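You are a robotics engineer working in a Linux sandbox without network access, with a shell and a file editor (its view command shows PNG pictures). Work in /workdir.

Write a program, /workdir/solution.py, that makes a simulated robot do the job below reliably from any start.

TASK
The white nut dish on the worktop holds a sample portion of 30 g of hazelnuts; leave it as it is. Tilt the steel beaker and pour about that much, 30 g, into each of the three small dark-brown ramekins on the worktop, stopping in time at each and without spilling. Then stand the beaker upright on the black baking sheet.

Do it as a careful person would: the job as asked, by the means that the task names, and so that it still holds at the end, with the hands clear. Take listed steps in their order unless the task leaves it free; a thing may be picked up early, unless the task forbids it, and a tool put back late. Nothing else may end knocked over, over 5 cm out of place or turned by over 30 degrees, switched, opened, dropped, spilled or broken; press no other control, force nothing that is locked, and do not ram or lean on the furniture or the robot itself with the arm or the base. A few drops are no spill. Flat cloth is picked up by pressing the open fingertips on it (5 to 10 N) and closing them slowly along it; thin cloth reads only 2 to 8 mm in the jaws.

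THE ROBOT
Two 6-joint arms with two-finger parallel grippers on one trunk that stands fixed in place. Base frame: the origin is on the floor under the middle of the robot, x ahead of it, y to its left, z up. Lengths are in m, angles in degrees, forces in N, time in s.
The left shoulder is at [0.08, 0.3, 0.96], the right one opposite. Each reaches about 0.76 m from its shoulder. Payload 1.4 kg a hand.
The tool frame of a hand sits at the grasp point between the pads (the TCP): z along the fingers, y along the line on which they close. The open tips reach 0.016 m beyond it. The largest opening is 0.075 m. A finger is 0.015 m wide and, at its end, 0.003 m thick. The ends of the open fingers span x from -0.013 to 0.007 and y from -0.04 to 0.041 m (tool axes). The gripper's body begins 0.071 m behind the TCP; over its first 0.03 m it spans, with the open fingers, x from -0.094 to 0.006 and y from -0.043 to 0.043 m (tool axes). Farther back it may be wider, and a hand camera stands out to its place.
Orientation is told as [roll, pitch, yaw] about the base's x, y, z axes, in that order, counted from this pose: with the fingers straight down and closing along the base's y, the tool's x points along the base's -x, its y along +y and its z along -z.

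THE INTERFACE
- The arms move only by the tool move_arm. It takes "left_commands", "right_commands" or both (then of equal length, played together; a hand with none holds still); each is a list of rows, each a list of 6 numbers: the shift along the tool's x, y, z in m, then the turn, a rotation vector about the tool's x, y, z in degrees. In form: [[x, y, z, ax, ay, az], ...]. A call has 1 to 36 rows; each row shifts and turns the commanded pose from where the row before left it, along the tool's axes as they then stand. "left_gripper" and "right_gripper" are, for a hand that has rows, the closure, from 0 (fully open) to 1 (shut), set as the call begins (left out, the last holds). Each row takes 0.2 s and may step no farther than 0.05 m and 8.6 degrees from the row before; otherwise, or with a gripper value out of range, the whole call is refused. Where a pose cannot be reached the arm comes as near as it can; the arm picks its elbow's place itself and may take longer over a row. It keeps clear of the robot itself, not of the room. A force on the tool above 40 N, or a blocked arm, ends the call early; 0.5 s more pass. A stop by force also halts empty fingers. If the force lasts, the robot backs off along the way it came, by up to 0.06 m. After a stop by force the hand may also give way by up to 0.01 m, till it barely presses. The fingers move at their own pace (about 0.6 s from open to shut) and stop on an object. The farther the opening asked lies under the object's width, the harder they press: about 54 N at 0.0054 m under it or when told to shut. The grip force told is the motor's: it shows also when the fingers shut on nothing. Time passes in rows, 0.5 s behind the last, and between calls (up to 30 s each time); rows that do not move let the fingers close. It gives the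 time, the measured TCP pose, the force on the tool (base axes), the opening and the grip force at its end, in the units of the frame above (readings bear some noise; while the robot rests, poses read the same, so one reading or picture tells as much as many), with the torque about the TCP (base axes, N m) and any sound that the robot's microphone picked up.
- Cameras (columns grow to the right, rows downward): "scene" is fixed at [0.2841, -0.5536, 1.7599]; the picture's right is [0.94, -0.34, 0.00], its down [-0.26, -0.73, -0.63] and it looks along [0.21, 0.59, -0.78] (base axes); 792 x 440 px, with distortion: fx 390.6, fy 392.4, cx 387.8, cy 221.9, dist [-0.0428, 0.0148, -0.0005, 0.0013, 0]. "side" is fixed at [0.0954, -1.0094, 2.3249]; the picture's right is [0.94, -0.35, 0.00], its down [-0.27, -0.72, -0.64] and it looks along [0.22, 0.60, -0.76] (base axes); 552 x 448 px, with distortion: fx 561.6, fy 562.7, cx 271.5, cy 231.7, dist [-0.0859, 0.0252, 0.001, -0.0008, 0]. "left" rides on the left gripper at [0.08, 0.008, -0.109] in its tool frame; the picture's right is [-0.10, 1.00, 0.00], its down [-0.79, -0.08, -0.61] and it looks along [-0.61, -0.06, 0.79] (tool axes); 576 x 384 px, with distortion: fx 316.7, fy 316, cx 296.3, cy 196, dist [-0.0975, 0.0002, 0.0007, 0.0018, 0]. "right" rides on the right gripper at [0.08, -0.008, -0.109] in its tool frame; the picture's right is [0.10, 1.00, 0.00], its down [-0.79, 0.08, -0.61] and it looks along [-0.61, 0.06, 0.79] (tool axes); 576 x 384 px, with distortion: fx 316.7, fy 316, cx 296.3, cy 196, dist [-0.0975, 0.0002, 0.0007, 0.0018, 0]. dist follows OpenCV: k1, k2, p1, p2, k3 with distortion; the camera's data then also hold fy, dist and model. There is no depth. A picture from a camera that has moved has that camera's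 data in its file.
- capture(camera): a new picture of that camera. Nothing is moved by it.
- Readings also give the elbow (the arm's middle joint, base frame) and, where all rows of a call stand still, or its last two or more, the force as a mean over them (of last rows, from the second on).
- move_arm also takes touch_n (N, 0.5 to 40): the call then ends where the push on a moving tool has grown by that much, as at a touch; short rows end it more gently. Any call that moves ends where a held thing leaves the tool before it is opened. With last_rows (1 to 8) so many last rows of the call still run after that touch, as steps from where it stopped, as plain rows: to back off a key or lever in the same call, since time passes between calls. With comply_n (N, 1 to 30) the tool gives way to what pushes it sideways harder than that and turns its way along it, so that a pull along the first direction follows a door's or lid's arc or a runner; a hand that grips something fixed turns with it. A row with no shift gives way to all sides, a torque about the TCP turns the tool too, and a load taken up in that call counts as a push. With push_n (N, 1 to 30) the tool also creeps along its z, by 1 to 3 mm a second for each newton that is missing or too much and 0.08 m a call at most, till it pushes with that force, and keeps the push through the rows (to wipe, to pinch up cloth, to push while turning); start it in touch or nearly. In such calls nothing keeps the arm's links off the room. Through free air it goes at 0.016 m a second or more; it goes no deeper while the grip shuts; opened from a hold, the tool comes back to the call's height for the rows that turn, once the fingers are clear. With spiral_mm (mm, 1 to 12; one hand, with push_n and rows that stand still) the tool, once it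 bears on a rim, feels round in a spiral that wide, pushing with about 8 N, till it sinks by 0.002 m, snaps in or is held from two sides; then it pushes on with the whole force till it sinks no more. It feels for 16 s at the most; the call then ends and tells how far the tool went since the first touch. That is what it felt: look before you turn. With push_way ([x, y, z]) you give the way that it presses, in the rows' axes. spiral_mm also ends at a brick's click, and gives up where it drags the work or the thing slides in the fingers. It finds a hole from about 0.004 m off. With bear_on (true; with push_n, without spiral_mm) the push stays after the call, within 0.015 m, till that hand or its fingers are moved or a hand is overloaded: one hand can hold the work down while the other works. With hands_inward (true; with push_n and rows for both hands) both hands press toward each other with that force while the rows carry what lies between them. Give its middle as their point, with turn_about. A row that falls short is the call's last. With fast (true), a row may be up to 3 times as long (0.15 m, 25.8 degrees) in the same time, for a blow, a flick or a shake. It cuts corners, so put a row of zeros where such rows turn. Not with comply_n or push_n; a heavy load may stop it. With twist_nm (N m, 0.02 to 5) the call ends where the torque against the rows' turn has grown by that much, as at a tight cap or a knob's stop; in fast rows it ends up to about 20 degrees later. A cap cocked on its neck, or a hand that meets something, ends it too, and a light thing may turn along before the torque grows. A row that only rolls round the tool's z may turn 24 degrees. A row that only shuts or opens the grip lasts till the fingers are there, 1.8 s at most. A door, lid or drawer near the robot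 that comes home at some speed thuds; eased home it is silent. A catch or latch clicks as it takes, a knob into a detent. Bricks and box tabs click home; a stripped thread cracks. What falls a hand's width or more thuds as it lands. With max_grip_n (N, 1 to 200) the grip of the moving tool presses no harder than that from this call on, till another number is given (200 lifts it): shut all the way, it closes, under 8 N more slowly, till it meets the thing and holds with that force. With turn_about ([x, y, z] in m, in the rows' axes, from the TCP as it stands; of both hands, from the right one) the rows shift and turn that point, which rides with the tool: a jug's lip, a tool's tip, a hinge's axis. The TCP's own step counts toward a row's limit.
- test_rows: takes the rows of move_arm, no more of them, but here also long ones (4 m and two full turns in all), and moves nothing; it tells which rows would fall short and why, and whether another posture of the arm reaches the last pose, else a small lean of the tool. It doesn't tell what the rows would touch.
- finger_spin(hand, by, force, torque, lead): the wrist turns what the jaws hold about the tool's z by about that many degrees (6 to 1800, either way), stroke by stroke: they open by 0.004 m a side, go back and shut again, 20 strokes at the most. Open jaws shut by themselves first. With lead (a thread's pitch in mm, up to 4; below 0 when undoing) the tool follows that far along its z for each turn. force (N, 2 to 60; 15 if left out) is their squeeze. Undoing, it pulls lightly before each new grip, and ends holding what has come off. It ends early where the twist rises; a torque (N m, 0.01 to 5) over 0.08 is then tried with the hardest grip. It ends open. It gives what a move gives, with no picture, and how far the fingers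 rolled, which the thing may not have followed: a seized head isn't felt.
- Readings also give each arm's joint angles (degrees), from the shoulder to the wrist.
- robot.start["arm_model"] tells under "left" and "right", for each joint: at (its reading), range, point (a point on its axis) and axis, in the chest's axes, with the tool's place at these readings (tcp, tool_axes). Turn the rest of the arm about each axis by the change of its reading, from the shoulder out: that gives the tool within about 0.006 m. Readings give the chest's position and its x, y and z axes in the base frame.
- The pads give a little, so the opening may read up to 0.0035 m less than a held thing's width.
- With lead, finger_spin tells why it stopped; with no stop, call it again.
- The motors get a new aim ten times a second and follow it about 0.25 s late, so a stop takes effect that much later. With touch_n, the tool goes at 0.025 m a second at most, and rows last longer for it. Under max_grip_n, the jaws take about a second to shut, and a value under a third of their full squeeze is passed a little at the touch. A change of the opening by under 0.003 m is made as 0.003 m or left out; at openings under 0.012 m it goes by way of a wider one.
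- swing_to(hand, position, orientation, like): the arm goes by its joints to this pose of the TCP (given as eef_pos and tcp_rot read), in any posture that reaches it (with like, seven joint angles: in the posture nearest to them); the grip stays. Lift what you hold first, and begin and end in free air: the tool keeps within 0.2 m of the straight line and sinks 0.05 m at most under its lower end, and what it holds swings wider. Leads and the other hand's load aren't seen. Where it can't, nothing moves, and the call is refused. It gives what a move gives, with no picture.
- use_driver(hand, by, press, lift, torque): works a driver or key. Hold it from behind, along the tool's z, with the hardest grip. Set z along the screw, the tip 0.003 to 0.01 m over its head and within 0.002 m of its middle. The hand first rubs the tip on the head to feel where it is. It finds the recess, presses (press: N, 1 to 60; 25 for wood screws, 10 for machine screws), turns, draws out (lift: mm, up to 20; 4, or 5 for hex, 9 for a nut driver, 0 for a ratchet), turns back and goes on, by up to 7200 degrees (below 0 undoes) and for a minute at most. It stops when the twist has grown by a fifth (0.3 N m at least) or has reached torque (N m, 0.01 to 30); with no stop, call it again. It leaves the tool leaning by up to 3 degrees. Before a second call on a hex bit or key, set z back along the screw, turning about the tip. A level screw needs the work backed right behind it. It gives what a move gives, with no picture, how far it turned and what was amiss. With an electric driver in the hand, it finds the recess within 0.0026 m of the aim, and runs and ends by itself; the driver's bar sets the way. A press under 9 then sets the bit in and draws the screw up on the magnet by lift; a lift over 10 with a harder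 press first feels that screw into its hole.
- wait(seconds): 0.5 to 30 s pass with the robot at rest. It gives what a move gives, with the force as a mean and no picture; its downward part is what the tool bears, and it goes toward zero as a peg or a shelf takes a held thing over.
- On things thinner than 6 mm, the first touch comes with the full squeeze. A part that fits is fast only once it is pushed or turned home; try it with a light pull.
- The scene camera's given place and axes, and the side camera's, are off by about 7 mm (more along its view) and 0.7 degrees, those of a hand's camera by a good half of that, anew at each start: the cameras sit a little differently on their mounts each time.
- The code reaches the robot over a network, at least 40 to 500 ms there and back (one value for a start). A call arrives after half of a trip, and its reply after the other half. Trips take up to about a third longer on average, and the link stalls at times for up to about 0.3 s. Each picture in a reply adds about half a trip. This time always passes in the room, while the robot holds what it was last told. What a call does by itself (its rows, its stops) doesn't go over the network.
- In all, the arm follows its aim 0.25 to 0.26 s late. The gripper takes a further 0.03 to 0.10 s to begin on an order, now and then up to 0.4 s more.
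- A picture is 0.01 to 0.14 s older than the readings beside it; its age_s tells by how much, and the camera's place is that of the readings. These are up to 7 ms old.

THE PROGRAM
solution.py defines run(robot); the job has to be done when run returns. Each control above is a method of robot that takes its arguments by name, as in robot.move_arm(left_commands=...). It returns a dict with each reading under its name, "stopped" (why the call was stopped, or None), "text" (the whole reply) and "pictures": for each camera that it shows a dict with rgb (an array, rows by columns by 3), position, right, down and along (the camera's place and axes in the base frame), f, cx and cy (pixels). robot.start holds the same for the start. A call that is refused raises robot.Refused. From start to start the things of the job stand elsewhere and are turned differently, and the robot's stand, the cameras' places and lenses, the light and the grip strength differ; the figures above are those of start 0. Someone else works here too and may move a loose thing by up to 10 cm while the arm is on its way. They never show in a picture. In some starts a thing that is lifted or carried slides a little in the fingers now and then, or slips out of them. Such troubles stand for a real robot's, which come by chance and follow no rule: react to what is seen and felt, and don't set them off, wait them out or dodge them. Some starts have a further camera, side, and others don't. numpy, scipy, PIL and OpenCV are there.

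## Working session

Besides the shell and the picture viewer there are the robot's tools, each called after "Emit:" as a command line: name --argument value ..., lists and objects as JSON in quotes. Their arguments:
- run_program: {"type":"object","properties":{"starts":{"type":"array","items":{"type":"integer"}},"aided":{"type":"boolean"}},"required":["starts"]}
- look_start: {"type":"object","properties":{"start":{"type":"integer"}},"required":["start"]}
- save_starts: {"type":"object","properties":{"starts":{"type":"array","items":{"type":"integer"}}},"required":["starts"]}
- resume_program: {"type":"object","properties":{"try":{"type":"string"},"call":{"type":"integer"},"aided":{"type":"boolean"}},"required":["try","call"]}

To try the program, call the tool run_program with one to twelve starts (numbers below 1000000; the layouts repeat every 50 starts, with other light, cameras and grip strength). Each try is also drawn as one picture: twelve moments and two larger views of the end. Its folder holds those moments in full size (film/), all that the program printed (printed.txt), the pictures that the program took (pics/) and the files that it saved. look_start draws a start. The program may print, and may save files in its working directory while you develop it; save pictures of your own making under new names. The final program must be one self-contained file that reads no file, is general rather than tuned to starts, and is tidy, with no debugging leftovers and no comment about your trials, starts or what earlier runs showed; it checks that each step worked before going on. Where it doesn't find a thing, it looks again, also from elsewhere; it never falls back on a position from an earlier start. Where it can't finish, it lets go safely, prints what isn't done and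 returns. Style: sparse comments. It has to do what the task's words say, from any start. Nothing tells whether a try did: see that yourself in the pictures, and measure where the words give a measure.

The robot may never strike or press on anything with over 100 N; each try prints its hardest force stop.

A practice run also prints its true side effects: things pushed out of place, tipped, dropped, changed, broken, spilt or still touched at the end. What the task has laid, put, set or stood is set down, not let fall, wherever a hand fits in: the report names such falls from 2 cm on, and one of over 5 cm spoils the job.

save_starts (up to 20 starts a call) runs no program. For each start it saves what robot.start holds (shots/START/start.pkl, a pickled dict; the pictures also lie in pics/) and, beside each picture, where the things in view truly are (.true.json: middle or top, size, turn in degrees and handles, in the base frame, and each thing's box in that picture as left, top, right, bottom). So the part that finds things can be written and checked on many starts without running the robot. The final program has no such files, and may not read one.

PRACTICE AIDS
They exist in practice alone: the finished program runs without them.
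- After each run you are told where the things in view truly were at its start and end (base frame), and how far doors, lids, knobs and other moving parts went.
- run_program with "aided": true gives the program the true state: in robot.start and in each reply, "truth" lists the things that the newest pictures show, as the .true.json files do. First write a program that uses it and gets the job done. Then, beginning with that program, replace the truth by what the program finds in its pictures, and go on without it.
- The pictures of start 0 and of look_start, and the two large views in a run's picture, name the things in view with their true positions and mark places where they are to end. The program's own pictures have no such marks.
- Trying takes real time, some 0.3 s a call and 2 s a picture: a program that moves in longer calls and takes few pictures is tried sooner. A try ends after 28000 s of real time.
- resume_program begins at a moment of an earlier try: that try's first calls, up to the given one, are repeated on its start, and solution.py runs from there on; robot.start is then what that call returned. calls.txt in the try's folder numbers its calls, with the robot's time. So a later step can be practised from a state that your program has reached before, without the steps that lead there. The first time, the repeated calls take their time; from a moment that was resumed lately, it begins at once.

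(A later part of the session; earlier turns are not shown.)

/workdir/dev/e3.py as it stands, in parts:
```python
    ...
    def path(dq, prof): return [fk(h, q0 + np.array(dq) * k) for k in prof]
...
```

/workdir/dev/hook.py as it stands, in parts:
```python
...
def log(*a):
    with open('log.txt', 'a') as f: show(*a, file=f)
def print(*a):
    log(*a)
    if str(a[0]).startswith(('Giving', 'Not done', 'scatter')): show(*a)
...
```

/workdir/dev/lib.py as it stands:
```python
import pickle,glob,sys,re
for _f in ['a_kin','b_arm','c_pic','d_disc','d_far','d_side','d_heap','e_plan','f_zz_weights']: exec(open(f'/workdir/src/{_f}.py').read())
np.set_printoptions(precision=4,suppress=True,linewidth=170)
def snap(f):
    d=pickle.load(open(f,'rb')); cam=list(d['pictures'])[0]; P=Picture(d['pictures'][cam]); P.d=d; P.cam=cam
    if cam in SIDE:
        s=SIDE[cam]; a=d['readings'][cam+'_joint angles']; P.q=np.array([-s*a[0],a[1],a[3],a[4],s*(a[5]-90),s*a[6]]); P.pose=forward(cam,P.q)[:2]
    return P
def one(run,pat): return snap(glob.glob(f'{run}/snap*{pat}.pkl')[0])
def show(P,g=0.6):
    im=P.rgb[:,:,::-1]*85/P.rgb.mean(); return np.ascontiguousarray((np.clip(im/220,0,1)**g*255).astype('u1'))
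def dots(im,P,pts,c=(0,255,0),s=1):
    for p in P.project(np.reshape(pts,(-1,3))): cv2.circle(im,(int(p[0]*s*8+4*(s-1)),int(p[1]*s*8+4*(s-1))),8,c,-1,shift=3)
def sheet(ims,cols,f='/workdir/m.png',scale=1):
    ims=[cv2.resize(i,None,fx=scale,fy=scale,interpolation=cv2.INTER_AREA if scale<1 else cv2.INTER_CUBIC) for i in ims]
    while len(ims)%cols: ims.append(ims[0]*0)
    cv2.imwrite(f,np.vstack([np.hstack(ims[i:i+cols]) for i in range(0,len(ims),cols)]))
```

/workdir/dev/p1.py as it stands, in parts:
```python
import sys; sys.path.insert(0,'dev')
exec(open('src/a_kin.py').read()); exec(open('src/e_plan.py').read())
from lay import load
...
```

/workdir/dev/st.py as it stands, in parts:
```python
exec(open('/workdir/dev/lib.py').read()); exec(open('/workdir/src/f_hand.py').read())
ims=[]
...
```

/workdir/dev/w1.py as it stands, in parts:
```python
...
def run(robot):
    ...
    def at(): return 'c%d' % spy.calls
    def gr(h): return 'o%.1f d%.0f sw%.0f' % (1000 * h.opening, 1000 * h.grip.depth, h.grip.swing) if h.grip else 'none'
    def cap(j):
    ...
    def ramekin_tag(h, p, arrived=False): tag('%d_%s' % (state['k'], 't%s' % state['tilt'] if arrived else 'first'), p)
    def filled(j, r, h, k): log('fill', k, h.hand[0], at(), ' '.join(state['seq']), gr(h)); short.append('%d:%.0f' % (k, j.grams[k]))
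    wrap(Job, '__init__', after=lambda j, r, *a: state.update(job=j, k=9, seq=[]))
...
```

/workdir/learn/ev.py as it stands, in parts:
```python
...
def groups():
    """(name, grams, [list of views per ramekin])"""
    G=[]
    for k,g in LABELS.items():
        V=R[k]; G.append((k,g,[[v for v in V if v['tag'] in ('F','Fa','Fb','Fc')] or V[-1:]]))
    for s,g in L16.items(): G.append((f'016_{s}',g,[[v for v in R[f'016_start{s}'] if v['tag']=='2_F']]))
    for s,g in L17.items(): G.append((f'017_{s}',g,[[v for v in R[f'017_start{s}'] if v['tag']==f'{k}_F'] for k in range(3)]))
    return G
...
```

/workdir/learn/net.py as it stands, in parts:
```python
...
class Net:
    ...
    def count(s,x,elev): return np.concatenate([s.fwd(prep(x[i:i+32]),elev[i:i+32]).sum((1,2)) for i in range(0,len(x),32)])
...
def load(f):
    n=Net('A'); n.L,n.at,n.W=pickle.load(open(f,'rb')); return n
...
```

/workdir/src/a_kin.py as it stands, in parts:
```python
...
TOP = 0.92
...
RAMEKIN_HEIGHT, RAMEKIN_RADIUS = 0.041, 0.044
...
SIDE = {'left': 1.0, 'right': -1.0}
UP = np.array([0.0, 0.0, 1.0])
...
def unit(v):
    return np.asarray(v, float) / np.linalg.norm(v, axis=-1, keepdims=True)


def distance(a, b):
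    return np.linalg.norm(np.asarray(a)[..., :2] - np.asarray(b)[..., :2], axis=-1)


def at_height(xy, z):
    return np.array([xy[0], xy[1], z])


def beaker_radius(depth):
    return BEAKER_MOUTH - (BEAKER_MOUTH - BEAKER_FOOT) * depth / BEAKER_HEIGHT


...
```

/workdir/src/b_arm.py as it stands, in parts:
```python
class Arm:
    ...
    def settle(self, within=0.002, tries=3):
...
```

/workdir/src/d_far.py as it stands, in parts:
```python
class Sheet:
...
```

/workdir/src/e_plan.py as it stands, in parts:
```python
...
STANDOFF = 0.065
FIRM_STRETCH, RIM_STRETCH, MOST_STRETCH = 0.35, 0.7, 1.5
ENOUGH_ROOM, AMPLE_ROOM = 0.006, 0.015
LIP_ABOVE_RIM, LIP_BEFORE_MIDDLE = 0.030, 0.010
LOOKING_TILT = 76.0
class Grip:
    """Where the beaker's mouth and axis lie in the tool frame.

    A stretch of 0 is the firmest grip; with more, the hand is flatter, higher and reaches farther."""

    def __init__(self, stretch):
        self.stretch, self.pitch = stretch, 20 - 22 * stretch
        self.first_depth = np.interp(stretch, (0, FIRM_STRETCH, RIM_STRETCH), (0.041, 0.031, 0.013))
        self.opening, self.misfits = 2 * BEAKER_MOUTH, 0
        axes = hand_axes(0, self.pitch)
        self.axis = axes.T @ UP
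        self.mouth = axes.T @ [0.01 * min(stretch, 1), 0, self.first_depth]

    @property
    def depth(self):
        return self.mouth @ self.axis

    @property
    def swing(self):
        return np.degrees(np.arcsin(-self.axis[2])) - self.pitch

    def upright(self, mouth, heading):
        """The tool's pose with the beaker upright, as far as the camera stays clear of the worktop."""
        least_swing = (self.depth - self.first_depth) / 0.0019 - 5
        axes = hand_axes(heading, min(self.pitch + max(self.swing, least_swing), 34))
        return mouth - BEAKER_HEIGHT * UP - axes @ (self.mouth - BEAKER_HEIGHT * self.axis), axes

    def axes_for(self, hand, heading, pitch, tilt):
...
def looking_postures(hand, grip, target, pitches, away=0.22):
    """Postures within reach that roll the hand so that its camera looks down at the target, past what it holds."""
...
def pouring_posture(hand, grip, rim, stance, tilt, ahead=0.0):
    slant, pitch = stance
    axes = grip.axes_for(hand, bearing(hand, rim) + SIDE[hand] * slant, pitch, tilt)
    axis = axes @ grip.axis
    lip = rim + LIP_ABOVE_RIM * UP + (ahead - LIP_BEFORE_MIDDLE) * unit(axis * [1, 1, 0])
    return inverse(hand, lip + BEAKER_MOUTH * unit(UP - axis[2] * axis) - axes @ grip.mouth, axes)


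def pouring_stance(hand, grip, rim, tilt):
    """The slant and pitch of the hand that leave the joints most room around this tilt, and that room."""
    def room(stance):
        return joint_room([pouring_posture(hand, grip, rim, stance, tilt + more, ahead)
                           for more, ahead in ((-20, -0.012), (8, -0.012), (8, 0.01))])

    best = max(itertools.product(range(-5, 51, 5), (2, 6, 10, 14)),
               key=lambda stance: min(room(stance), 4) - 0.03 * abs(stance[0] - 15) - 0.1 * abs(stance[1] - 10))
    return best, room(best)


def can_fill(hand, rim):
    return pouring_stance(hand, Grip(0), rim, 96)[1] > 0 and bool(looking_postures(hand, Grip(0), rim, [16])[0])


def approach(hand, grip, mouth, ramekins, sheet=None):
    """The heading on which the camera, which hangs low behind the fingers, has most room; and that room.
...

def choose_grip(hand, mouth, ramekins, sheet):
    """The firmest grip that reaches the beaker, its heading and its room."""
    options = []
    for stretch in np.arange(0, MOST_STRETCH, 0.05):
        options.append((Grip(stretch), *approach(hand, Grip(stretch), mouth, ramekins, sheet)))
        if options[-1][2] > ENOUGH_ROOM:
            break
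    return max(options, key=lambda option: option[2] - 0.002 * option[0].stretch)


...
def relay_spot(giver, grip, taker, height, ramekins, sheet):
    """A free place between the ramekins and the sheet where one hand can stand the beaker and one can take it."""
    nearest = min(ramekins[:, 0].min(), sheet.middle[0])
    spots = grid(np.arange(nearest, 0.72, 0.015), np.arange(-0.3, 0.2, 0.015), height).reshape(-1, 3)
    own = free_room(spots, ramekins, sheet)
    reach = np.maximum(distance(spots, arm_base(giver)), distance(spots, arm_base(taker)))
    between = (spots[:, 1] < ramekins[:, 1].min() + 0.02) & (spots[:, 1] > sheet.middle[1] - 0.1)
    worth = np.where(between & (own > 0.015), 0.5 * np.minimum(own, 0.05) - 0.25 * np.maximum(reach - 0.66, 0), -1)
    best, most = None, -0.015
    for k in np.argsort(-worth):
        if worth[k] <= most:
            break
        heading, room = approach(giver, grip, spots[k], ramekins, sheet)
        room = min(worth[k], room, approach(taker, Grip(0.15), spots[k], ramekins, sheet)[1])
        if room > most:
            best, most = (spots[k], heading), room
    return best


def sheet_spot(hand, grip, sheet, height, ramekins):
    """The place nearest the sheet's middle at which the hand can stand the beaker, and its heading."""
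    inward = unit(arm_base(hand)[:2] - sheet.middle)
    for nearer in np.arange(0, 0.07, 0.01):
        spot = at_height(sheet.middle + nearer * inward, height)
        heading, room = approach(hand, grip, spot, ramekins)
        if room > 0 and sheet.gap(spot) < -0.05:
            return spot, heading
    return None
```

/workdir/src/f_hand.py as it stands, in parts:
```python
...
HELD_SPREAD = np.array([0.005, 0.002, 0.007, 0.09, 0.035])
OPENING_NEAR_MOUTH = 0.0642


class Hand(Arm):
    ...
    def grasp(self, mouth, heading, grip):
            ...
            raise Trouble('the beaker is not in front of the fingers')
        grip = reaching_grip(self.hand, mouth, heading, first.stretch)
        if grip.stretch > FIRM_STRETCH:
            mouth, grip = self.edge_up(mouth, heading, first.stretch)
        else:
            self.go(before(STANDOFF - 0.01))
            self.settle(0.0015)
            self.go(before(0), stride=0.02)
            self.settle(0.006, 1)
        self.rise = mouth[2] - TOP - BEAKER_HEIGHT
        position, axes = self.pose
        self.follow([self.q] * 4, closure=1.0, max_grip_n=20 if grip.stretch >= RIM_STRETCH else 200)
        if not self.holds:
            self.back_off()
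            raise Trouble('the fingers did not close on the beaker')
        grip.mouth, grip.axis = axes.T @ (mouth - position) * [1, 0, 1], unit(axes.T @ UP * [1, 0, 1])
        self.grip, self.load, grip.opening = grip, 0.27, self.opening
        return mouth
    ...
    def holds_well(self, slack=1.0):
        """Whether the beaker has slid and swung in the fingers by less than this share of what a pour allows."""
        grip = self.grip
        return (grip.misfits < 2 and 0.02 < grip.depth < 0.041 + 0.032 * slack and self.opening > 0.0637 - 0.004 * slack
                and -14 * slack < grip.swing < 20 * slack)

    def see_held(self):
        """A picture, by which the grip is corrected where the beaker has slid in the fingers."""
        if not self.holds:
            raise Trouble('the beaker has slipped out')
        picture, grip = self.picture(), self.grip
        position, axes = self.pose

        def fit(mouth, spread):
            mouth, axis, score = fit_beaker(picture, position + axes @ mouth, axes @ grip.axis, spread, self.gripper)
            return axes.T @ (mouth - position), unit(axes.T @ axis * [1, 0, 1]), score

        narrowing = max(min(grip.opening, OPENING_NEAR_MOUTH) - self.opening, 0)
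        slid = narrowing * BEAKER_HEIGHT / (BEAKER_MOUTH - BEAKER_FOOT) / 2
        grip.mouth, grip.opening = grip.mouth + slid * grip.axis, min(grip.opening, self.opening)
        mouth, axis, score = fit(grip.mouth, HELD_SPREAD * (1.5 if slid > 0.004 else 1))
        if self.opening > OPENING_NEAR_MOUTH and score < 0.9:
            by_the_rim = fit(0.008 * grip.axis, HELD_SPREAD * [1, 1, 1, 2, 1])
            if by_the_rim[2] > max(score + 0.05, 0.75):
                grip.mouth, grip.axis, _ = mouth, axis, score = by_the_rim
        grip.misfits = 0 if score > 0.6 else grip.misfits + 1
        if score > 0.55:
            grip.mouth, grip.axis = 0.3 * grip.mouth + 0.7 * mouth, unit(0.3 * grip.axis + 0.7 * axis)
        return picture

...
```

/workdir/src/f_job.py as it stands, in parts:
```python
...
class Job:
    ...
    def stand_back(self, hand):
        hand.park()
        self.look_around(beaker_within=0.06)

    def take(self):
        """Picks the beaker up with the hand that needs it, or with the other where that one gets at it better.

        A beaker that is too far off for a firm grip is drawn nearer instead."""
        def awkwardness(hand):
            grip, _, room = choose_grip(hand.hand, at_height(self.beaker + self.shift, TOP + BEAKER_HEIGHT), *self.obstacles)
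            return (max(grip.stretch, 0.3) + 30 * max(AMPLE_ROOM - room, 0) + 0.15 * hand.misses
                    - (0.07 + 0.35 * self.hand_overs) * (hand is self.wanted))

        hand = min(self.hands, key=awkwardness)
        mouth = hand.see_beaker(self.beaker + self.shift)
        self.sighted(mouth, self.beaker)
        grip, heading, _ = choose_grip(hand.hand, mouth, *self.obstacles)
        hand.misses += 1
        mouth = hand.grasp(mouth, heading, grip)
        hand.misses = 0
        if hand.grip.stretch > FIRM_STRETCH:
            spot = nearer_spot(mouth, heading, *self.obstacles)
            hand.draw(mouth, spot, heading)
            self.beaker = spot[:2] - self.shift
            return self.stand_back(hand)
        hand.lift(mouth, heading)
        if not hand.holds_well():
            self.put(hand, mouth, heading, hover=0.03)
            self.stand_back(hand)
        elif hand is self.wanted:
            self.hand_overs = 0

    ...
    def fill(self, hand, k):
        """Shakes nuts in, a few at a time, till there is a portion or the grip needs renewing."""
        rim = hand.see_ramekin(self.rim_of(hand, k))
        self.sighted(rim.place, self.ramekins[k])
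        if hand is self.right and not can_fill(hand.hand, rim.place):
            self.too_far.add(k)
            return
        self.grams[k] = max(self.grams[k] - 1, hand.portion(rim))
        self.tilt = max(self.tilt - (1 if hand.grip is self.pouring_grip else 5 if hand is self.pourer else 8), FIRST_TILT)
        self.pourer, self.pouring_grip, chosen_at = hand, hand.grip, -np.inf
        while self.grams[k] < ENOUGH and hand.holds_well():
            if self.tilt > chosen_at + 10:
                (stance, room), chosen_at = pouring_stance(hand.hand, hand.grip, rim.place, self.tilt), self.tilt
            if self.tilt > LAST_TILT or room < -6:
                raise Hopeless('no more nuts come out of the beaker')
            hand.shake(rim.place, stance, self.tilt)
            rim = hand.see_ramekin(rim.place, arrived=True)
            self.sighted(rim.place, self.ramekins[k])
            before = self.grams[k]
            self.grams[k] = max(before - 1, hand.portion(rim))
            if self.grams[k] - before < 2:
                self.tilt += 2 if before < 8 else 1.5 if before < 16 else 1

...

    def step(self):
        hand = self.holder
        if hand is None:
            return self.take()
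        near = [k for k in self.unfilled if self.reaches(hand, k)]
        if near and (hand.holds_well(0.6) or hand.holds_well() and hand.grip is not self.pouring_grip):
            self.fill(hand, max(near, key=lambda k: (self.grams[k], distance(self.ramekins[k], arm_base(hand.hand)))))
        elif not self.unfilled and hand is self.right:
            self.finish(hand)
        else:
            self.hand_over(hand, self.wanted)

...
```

```bash
cd /workdir; cat runs/027_start{1,30,33,36}/log.txt | grep -v '^far' | cut -c1-170
```

```text
grasp right c16 [710,-104,1053] [3,-2,4] stretch 0.00 rise 0.012 o69.2 d42 sw0 ahead 0
lift c18 load 0.23 o69.2 d43 sw2
put right c37 [502,-105,1057] [8,4,-3] o68.5 d36 sw0
grasp left c50 [517,-96,1031] [0,2,4] stretch 0.00 rise -0.011 o63.3 d42 sw0 ahead 2
lift c52 load 0.25 o63.3 d44 sw-3
Estimated portions: 30 g, 30 g, 30 g
grasp right c14 [728,-89,1043] [-1,-6,9] stretch 0.00 rise 0.007 o69.0 d36 sw-1 ahead 1
lift c16 load 0.44 o69.0 d38 sw-0
Estimated portions: 30 g, 30 g, 30 g
grasp right c16 [725,-155,1038] [0,-8,7] stretch 0.00 rise 0.000 o63.8 d41 sw-0 ahead 1
lift c18 load 0.20 o63.8 d42 sw-3
Estimated portions: 30 g, 30 g, 30 g
grasp right c16 [729,-42,1033] [5,-20,16] stretch 0.10 rise 0.004 o64.4 d38 sw0 ahead 1
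lift c18 load 0.24 o64.0 d40 sw0
put right c39 [491,-90,1049] [9,-5,-1] o64.0 d35 sw-3
grasp left c54 [503,-96,1030] [-4,3,5] stretch 0.00 rise -0.011 o64.4 d43 sw0 ahead 0
lift c56 load 0.27 o64.4 d45 sw-2
Estimated portions: 30 g, 30 g, 30 g
```

```bash
cd /workdir; grep -h '^fill' runs/02[01]_start*/log.txt runs/019_start*/log.txt | cut -c1-200 | head -70; cat runs/026_start3*/printed.txt | head -30
```

```text
fill 0 r c49 :1 83:2 85:2 87:2 89:9 16 17 90.5:22 25 25 91.5:27 o63.6 d38 sw4
fill 2 r c69 :1 90.5:0 92.5:0 94.5:0 96.5:2 98.5:13 16 20 27 o62.7 d42 sw13
fill 1 l c115 :0 90.5:0 92.5:0 94.5:0 96.5:0 98.5:14 20 27 o62.9 d47 sw-7
fill 0 r c66 :0 83:0 85:0 87:2 89:3 91:7 6 93:6 95:11 17 17 96:19 97:27 o63.3 d35 sw10
fill 2 l c120 :0 89:1 91:0 93:0 95:0 97:4 3 99:6 7 101:10 8 102.5:14 17 27 o60.5 d66 sw14
fill 1 l c155 :0 97.5:0 99.5:8 15 15 101:18 23 31 o62.7 d44 sw1
fill 1 r c78 :0 83:0 85:0 87:3 3 89:6 9 9 90.5:11 13 92:15 21 25 27 93:32 o62.7 d48 sw2
fill 2 l c138 :1 85:1 87:0 89:0 91:1 93:3 2 95:6 9 9 96.5:9 98:15 15 99.5:15 101:26 27 o60.0 d71 sw12
fill 0 l c182 :1 97:5 7 17 25 24 98:31 o63.1 d40 sw-0
fill 2 r c44 :0 83:2 85:3 87:8 10 88.5:18 20 24 27 27 o62.1 d45 sw7
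fill 0 r c71 :0 88.5:6 7 90.5:6 92.5:6 94.5:15 17 96:17 97:21 24 26 36 o61.3 d53 sw17
fill 1 l c130 :0 89:0 91:0 93:0 95:0 97:0 99:3 3 101:4 103:3 105:10 11 106.5:13 15 108:26 32 o62.4 d55 sw13
fill 1 l c54 :1 83:1 85:1 87:2 89:4 91:10 15 15 92.5:19 18 93.5:21 25 26 94.5:28 o62.9 d45 sw7
fill 2 l c76 :1 94.5:2 96.5:9 11 98:15 19 20 99:21 100:21 101:29 o61.5 d59 sw14
fill 0 r c154 :0 93:0 95:3 11 12 96.5:16 19 21 26 26 97.5:26 98.5:30 o62.6 d44 sw4
fill 0 r c80 :0 83:0 85:0 87:3 3 89:3 91:5 93:9 9 94.5:12 11 96:12 97.5:20 23 27 o63.2 d42 sw16
fill 2 l c128 :0 89.5:1 91.5:0 93.5:0 95.5:5 6 97.5:9 11 99:19 21 100:29 o61.6 d61 sw7
fill 1 l c192 :0 95:0 97:8 8 99:19 20 100:22 24 101:27 o60.1 d75 sw10
Estimated portions: 28 g, 28 g, 36 g
Estimated portions: 28 g, 30 g, 27 g
Looking again: the right arm was stopped: stopped in row 6 (right hand): the held thing left the tool; the commanded pose is now the measured one.
Estimated portions: 27 g, 31 g, 29 g
Estimated portions: 30 g, 30 g, 30 ggrep: runs/019_start*/log.txt: No such file or directory
```

```bash
cd /workdir; cat > dev/r1.py <<'E'
import glob,re,numpy as np
R=[]
for f in sorted(glob.glob('runs/0*/log.txt')):
    L=open(f).read().split('\n')
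    for a,b in zip(L,L[1:]):
        m=re.match(r'grasp (\w+) c\d+ \S+ \S+ stretch (\S+) rise (\S+) o(\S+) d(\S+) sw(\S+) ahead (\S+)',a); n=re.match(r'lift c\d+ load (\S+) o(\S+) d(\S+) sw(\S+)',b)
        if m and n: R.append((m[1]=='left',*map(float,m.groups()[1:]),*map(float,n.groups())))
R=np.array(R); R=R[R[:,1]<.2]; print(len(R))
np.set_printoptions(precision=3,suppress=True,linewidth=150)
print(R[np.argsort(R[:,2])][:,[0,1,2,3,4,5,6,9,10]][::2])
ok=np.abs(R[:,10])<9
print(np.polyfit(R[ok,2]*1000,R[ok,10]-R[ok,5],1), np.corrcoef(R[ok,2],R[ok,10]-R[ok,5])[0,1], R[:,2].std(), R[R[:,0]==1,2].mean(), R[R[:,0]==0,2].mean())
E
python dev/r1.py
```

```text
35
[[ 1.     0.    -0.012 65.7   42.     0.     2.    42.    -2.   ]
 [ 1.     0.    -0.011 63.3   42.     0.     2.    44.    -3.   ]
 [ 1.     0.    -0.01  65.1   36.    -0.     1.    36.    -2.   ]
 [ 1.     0.    -0.002 63.1   41.     0.     1.    41.    -2.   ]
 [ 1.     0.    -0.    66.    33.    -1.     1.    34.    -3.   ]
 [ 0.     0.     0.    63.8   41.    -0.     1.    42.    -3.   ]
 [ 0.     0.     0.003 68.    42.     0.     0.    42.    -0.   ]
 [ 1.     0.     0.003 67.5   39.    -0.     0.    40.    -4.   ]
 [ 0.     0.     0.004 64.2   40.    -0.     1.    40.    -3.   ]
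 [ 0.     0.     0.005 67.5   42.    -0.     1.    38.    -1.   ]
 [ 0.     0.     0.007 67.3   38.    -0.     1.    40.    -2.   ]
 [ 0.     0.     0.007 68.8   39.    -0.     2.    38.    -0.   ]
 [ 1.     0.     0.009 69.    36.    -0.     2.    36.    -0.   ]
 [ 1.     0.     0.009 69.    37.    -0.     1.    37.    -0.   ]
 [ 1.     0.     0.01  67.8   41.     0.     1.    41.    -2.   ]
 [ 0.     0.     0.012 69.2   42.     0.     0.    43.     2.   ]
 [ 0.     0.     0.012 64.8   40.     0.     1.    36.    -2.   ]
 [ 0.     0.     0.025 64.3   35.    -1.     1.    37.     0.   ]]
[ 0.075 -1.592] 0.3462202965625787 0.008207214347568777 -0.00047058823529411766 0.007611111111111112
```

```bash
cd /workdir; cp -r src old/src_028; python - <<'E'
import re
def sub(f,a,b,n=1):
    s=open(f).read(); assert s.count(a)==n,(f,a,s.count(a)); open(f,'w').write(s.replace(a,b))
P='src/e_plan.py'; H='src/f_hand.py'; J='src/f_job.py'
sub(P,"FIRM_STRETCH, RIM_STRETCH, MOST_STRETCH = 0.35, 0.7, 1.5","DEEP_STRETCH, FIRM_STRETCH, RIM_STRETCH, MOST_STRETCH = -0.3, 0.35, 0.7, 1.5\nDEEP_GRIP, LEAST_OVERHANG = 0.053, 0.005")
sub(P,"LIP_ABOVE_RIM, LIP_BEFORE_MIDDLE = 0.030, 0.010","LIP_ABOVE_RIM, LIP_BEFORE_MIDDLE, LIP_BEYOND_MIDDLE = 0.030, 0.010, 0.004")
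sub(P,'''    A stretch of 0 is the firmest grip; with more, the hand is flatter, higher and reaches farther."""''','''    With more stretch the hand is higher, from 0 on also flatter, and reaches farther."""''')
sub(P,"stretch, 20 - 22 * stretch\n","stretch, 20 - 22 * max(stretch, 0)\n")
sub(P,"np.interp(stretch, (0, FIRM_STRETCH, RIM_STRETCH), (0.041, 0.031, 0.013))","np.interp(stretch, (DEEP_STRETCH, 0, FIRM_STRETCH, RIM_STRETCH), (DEEP_GRIP, 0.041, 0.031, 0.013))")
sub(P,"[0.01 * min(stretch, 1), 0, self.first_depth]","[0.01 * np.clip(stretch, 0.5, 1), 0, self.first_depth]")
sub(P,'''    def upright(self''','''    @property
    def overhang(self):
        """How far the lip stands out over the slanted edge of the lower finger, which would catch nuts."""
        x, _, z = self.mouth + 0.015 * np.cross([0, 1, 0], -self.axis)
        return 0.63 * z - x - 0.018

    def upright(self''')
sub(P,"least_swing = (self.depth - self.first_depth) / 0.0019 - 5","least_swing = (self.depth - min(self.first_depth + 0.0095, DEEP_GRIP)) / 0.0019")
sub(P,'''    lip = rim + LIP_ABOVE_RIM * UP + (ahead - LIP_BEFORE_MIDDLE) * unit(axis * [1, 1, 0])
''','''    way = unit(axis * [1, 1, 0])
    lip = rim + LIP_ABOVE_RIM * UP + (ahead - LIP_BEFORE_MIDDLE) * way + LIP_BEYOND_MIDDLE * SIDE[hand] * np.cross(UP, way)
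''')
sub(P,'''    """The slant and pitch of the hand that leave the joints most room around this tilt, and that room."""''','''    """The hand's slant and pitch, as steep as the joints allow around this tilt; and the room left to them."""''')
sub(P,'''(2, 6, 10, 14)),
               key=lambda stance: min(room(stance), 4) - 0.03 * abs(stance[0] - 15) - 0.1 * abs(stance[1] - 10))''','''range(2, 24, 3)),
               key=lambda stance: min(room(stance), 3) - 0.02 * abs(stance[0] - 15) + 0.2 * stance[1])''')
sub(P,"pouring_stance(hand, Grip(0), rim, 96)[1] > 0 and bool(looking_postures(hand, Grip(0), rim, [16])[0])","pouring_stance(hand, Grip(DEEP_STRETCH), rim, 96)[1] > 0 and bool(looking_postures(hand, Grip(0), rim, [16])[0])")
sub(P,"np.arange(0, MOST_STRETCH, 0.05)","np.arange(DEEP_STRETCH, MOST_STRETCH, 0.05)")
sub(P,"approach(taker, Grip(0.15), spots[k]","approach(taker, Grip(DEEP_STRETCH), spots[k]")
sub(P,"heading, room = approach(hand, grip, spot, ramekins)","heading, room = approach(hand, grip, spot, ramekins, sheet)")
E
cat > dev/p6.py <<'E'
exec(open('/workdir/dev/lib.py').read()); sys.path.insert(0,'dev'); from lay import load
g=Grip(-.3); print(g.overhang, Grip(0).overhang, Grip(.3).overhang)
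for s,L in load().items():
    rams=np.array([r['centre'][:2] for r in L['ram']]); S=Sheet(L['sheet'][0]['centre'],L['sheet'][0]['yaw']); m=at_height(L['beaker'][0]['centre'],1.045); o='%2d'%s
    for h in 'right','left':
        g,hd,room=choose_grip(h,m,rams,S); o+=' %s s%.2f r%.0f'%(h[0],g.stretch,1000*room)
    o+=' | relay'
    for h in 'right','left':
        p=relay_spot('right',Grip(0),h,1.045,rams,S)
        g,hd,room=choose_grip(h,p[0],rams,S) if p else (Grip(9),0,0); o+=' %s s%.2f r%.0f'%(h[0],g.stretch,1000*room)
    p=sheet_spot('right',Grip(-.3),S,1.045,rams); o+=' | sheet %s |'%('%.0f'%(1000*distance(p[0],S.middle)) if p else None)
    for r in sorted(rams,key=lambda r:r[1]):
        r=at_height(r,TOP+RAMEKIN_HEIGHT)
        o+=' '+'/'.join('%s%d,%d'%(h[0] if can_fill(h,r) else '-',pouring_stance(h,Grip(-.3),r,90)[0][1],pouring_stance(h,Grip(-.3),r,100)[0][1]) for h in('right','left'))
    print(o)
E
time python dev/p6.py
```

```text
0.011043391371801149 0.002352752205912311 0.00036515531445830904
 0 r s-0.30 r25 l s0.80 r16 | relay r s-0.30 r25 l s-0.30 r25 | sheet 0 | r23,23/l23,23 r17,17/l23,23 r11,11/l23,23
 1 r s-0.30 r25 l s1.00 r11 | relay r s-0.30 r25 l s-0.30 r25 | sheet 0 | r23,23/l23,23 r5,5/l23,23 -23,23/l23,23
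 2 r s-0.30 r24 l s0.65 r25 | relay r s-0.30 r25 l s-0.30 r25 | sheet 0 | r23,23/l23,23 -23,23/l23,23 -23,23/l23,23
 3 r s-0.30 r25 l s-0.30 r15 | relay r s-0.30 r25 l s-0.30 r25 | sheet 0 | r23,23/l23,23 r23,23/l23,23 r23,23/l23,23
 4 r s-0.15 r7 l s1.10 r14 | relay r s-0.30 r24 l s-0.30 r15 | sheet 0 | r23,23/l23,23 r23,23/l23,23 r23,23/l23,23
 5 r s0.50 r25 l s1.45 r-27 | relay r s-0.30 r25 l s-0.30 r25 | sheet 0 | r23,23/l23,23 -23,23/l23,23 -23,23/l23,23
 6 r s-0.30 r24 l s-0.30 r21 | relay r s-0.30 r25 l s-0.30 r25 | sheet 0 | r23,23/l23,23 r17,17/l23,23 r23,23/l23,23
 7 r s-0.30 r25 l s0.55 r15 | relay r s-0.30 r25 l s-0.30 r25 | sheet 0 | r23,23/l23,23 r23,23/l23,23 r23,23/l23,23
 9 r s-0.30 r18 l s-0.15 r6 | relay r s-0.30 r25 l s-0.30 r25 | sheet 0 | r23,23/l23,23 -23,23/l23,23 r23,23/l23,23
10 r s-0.30 r25 l s-0.30 r25 | relay r s-0.30 r25 l s-0.30 r25 | sheet 0 | r23,23/l23,23 r23,23/l23,23 r23,23/l23,23
12 r s-0.30 r25 l s1.45 r-13 | relay r s-0.30 r25 l s-0.30 r25 | sheet 0 | r23,23/l23,23 r17,17/l23,23 -23,23/l23,23
13 r s1.35 r25 l s1.45 r-49 | relay r s-0.30 r25 l s-0.30 r25 | sheet 0 | r23,23/l23,23 -23,23/l23,23 r17,17/l23,23
14 r s-0.30 r13 l s0.35 r9 | relay r s-0.30 r22 l s-0.30 r25 | sheet 0 | r23,23/l23,23 r23,23/l23,23 r23,23/l23,23
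15 r s1.05 r25 l s1.45 r-18 | relay r s-0.30 r25 l s-0.30 r25 | sheet 0 | r23,23/l23,23 -23,23/l23,23 -23,23/l23,23
16 r s-0.30 r25 l s-0.30 r25 | relay r s-0.30 r25 l s-0.30 r25 | sheet 0 | r23,23/l23,23 r23,23/l23,23 r23,23/l23,23
17 r s-0.30 r25 l s-0.30 r25 | relay r s-0.30 r25 l s-0.30 r25 | sheet 0 | r23,23/l23,23 r23,23/l23,23 r23,23/l23,23
18 r s0.95 r9 l s0.85 r12 | relay r s-0.30 r25 l s-0.30 r25 | sheet 0 | r23,23/l23,23 -23,23/l11,11 -23,23/l23,23
19 r s-0.30 r25 l s1.45 r-4 | relay r s-0.30 r25 l s-0.30 r25 | sheet 0 | r23,23/l23,23 r11,11/l23,23 -23,23/l23,23
20 r s-0.30 r19 l s-0.30 r9 | relay r s-0.30 r25 l s-0.30 r24 | sheet 0 | r23,23/l23,23 r23,23/l23,23 r23,23/l23,23
21 r s-0.30 r25 l s1.45 r-52 | relay r s-0.30 r25 l s-0.30 r25 | sheet 0 | r23,23/l23,23 r8,8/l23,23 -23,23/l23,23
22 r s-0.30 r25 l s0.20 r7 | relay r s-0.30 r25 l s-0.30 r25 | sheet 0 | r23,23/l23,23 r11,11/l23,23 -23,23/l23,23
23 r s-0.30 r25 l s1.10 r6 | relay r s-0.30 r25 l s-0.30 r25 | sheet 0 | r23,23/l23,23 r23,23/l23,23 r23,23/l23,23
24 r s-0.30 r25 l s1.45 r-2 | relay r s-0.30 r25 l s-0.30 r25 | sheet 0 | r23,23/l23,23 r23,23/l23,23 r20,20/l23,23
25 r s-0.30 r25 l s-0.30 r25 | relay r s-0.30 r25 l s-0.30 r25 | sheet 0 | r23,23/l23,23 r23,23/l23,23 r20,20/l23,23
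26 r s-0.30 r25 l s-0.30 r9 | relay r s-0.30 r25 l s-0.30 r25 | sheet 0 | r23,23/l23,23 -23,23/l23,23 r23,23/l23,23
27 r s-0.30 r25 l s-0.30 r10 | relay r s-0.30 r25 l s-0.30 r25 | sheet 0 | r23,23/l23,23 r23,23/l23,23 r23,23/l23,23
28 r s-0.30 r15 l s-0.30 r12 | relay r s-0.30 r25 l s-0.30 r16 | sheet 0 | r23,23/l23,23 r23,23/l23,23 r23,23/l23,23
29 r s-0.30 r25 l s0.75 r12 | relay r s-0.30 r25 l s-0.30 r25 | sheet 0 | r23,23/l23,23 r11,11/l23,23 r23,23/l23,23
30 r s-0.30 r25 l s1.25 r11 | relay r s-0.30 r25 l s-0.30 r25 | sheet 0 | r23,23/l23,23 r17,17/l23,23 r23,23/l23,23
31 r s0.90 r18 l s1.45 r2 | relay r s-0.30 r25 l s-0.30 r25 | sheet 0 | r23,23/l23,23 -23,23/l23,23 -23,23/l23,23
32 r s-0.30 r17 l s0.50 r9 | relay r s-0.30 r25 l s-0.30 r23 | sheet 0 | r23,23/l23,23 r11,11/l23,23 r23,23/l23,23
33 r s-0.30 r14 l s1.45 r-18 | relay r s-0.30 r20 l s-0.30 r13 | sheet 0 | r23,23/l23,23 r23,23/l23,23 r23,23/l23,23
34 r s-0.30 r25 l s1.45 r-32 | relay r s-0.30 r25 l s-0.30 r25 | sheet 0 | r23,23/l23,23 r23,23/l23,23 r23,23/l23,23
35 r s-0.30 r25 l s0.95 r9 | relay r s-0.30 r25 l s-0.30 r25 | sheet 0 | r23,23/l23,23 -23,23/l23,23 r23,23/l23,23
36 r s-0.30 r24 l s1.00 r13 | relay r s-0.30 r25 l s-0.30 r25 | sheet 0 | r23,23/l23,23 -23,23/l23,23 r17,17/l23,23
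37 r s-0.30 r25 l s0.30 r9 | relay r s-0.30 r25 l s-0.30 r25 | sheet 0 | r23,23/l23,23 r20,20/l23,23 r23,23/l23,23
38 r s-0.30 r24 l s1.40 r5 | relay r s-0.30 r25 l s-0.30 r25 | sheet 0 | r23,23/l23,23 r23,23/l23,23 r23,23/l23,23
39 r s-0.30 r25 l s-0.30 r25 | relay r s-0.30 r25 l s-0.30 r25 | sheet 0 | r23,23/l23,23 r5,5/l23,23 r20,17/l23,23
real	0m36.169s
user	0m36.094s
sys	0m0.188s
```

```bash
cd /workdir; python - <<'E'
import re
def sub(f,a,b,n=1):
    s=open(f).read(); assert s.count(a)==n,(f,a,s.count(a)); open(f,'w').write(s.replace(a,b))
P='src/e_plan.py'; H='src/f_hand.py'; J='src/f_job.py'
sub(P,'''def choose_grip(hand, mouth, ramekins, sheet):
    """The firmest grip that reaches the beaker, its heading and its room."""
    options = []
    for stretch in np.arange(DEEP_STRETCH, MOST_STRETCH, 0.05):''','''def choose_grip(hand, mouth, ramekins, sheet, least=DEEP_STRETCH):
    """The deepest grip that reaches the beaker, its heading and its room."""
    options = []
    for stretch in np.arange(least, MOST_STRETCH, 0.05):''')
sub(H,"OPENING_NEAR_MOUTH = 0.0642\n",'''

def plain_opening(depth):
    """The opening that the jaws read at this depth, unless the beaker sits cocked between them."""
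    return 2 * beaker_radius(depth) - 0.0026
''')
sub(H,"            self.settle(0.006, 1)\n","            self.settle(0.004, 2)\n")
sub(H,'''        grip = self.grip
        return (grip.misfits < 2 and 0.02 < grip.depth < 0.041 + 0.032 * slack and self.opening > 0.0637 - 0.004 * slack
                and -14 * slack < grip.swing < 20 * slack)''','''        grip, deepest = self.grip, DEEP_GRIP + 0.023 * slack
        return (grip.misfits < 2 and 0.02 < grip.depth < deepest and self.opening > plain_opening(deepest) - 0.0005
                and -14 * slack < grip.swing < 20 * slack)''')
sub(H,"min(grip.opening, OPENING_NEAR_MOUTH)","min(grip.opening, plain_opening(grip.depth))")
sub(H,"self.opening > OPENING_NEAR_MOUTH and","self.opening > plain_opening(0.041) and")
sub(J,"grip, heading, _ = choose_grip(hand.hand, mouth, *self.obstacles)","grip, heading, _ = choose_grip(hand.hand, mouth, *self.obstacles, min(DEEP_STRETCH + 0.1 * hand.misses, 0))")
sub(J,'''            self.stand_back(hand)
        elif hand is self.wanted:
            self.hand_overs = 0
''','''            self.stand_back(hand)
''')
sub(J,"        self.pourer, self.pouring_grip, chosen_at = hand, hand.grip, -np.inf","        self.pourer, self.pouring_grip, self.hand_overs, chosen_at = hand, hand.grip, 0, -np.inf")
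sub(J,"        if near and (hand.holds_well(0.6) or hand.holds_well() and hand.grip is not self.pouring_grip):","        if near and self.fit_to_pour(hand):")
sub(J,'''    def step(self):''','''    def fit_to_pour(self, hand):
        if hand.grip is self.pouring_grip:
            return hand.holds_well(0.6)
        return hand.holds_well() and hand.grip.overhang > LEAST_OVERHANG - 0.003 * self.hand_overs

    def step(self):''')
sub('dev/w1.py',"'o%.1f d%.0f sw%.0f' % (1000 * h.opening, 1000 * h.grip.depth, h.grip.swing)","'o%.1f d%.0f sw%.0f oh%.0f' % (1000 * h.opening, 1000 * h.grip.depth, h.grip.swing, 1000 * h.grip.overhang)")
sub('dev/w1.py',"' '.join(state['seq']), gr(h))","' '.join(state['seq']), gr(h), state.get('stance'))")
E
dev/mk.sh dev/hook.py dev/w1.py; cat dev/smoke.py; python -u dev/smoke.py 021_start19 60 2>&1 | tail -8
```

```text
built
"""runs solution.py against an ideal arm and the pictures of an earlier run, only to catch plain programming errors"""
import sys,os,glob,pickle,numpy as np
run=sys.argv[1]; S={}; exec(open('/workdir/solution.py').read(),S); os.makedirs('/tmp/smoke',exist_ok=True); os.chdir('/tmp/smoke')
for f in glob.glob('*'): os.remove(f)
from scipy.spatial.transform import Rotation
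class R:
    class Refused(Exception): pass
    def __init__(s):
        s.start=pickle.load(open('/workdir/shots/%d/start.pkl'%(int(run.split('start')[1])%50),'rb')); s.t=s.start['truth']=pickle.load(open(sorted(glob.glob(f'/workdir/runs/{run}/snap_*'))[0],'rb')).get('truth') or []
        s.fs=sorted(glob.glob(f'/workdir/runs/{run}/snap_*'),key=lambda f:int(f.split('snap_')[1].split('_')[0])); s.st={k:v for k,v in s.start.items() if k not in('pictures','truth')}; s.n=0
        s.pose={h:S['forward'](h,S['Arm'](s,h).measured)[:2] for h in('left','right')}
    def reply(s):
        s.n+=1
        if s.n>int(sys.argv[2]): print('smoke: enough'); os._exit(0)
        for h,(p,A) in s.pose.items():
            S['LEAST_BEND']=5; q=S['inverse'](h,p,A); S['LEAST_BEND']=20; g=S['SIDE'][h]; s.st[h+'_joint angles']=[-g*q[0],q[1],0,q[2],q[3],90+g*q[4],g*q[5]]
        return dict(s.st,stopped=None,text='',pictures={})
    def move_arm(s,**a):
        for h in s.pose:
            for r in a.get(h+'_commands',[]): p,A=s.pose[h]; s.pose[h]=p+A@r[:3],A@Rotation.from_rotvec(r[3:],degrees=True).as_matrix()
            if h+'_gripper' in a: s.st[h+'_opening']=.0635 if a[h+'_gripper']>.9 else .075
        return s.reply()
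    def wait(s,**a): return s.reply()
    def swing_to(s,**a): return s.reply()
    def capture(s,camera):
        s.reply(); f=next((f for f in s.fs if '_%s_'%camera in f),None)
        if f is None: return dict(pictures={camera:s.start['pictures'][camera]},truth=s.t)
        s.fs.remove(f); d=pickle.load(open(f,'rb')); return dict(pictures=d['pictures'],truth=d.get('truth') or [])
S['run'](R()); print('smoke: ended')
smoke: enough
```

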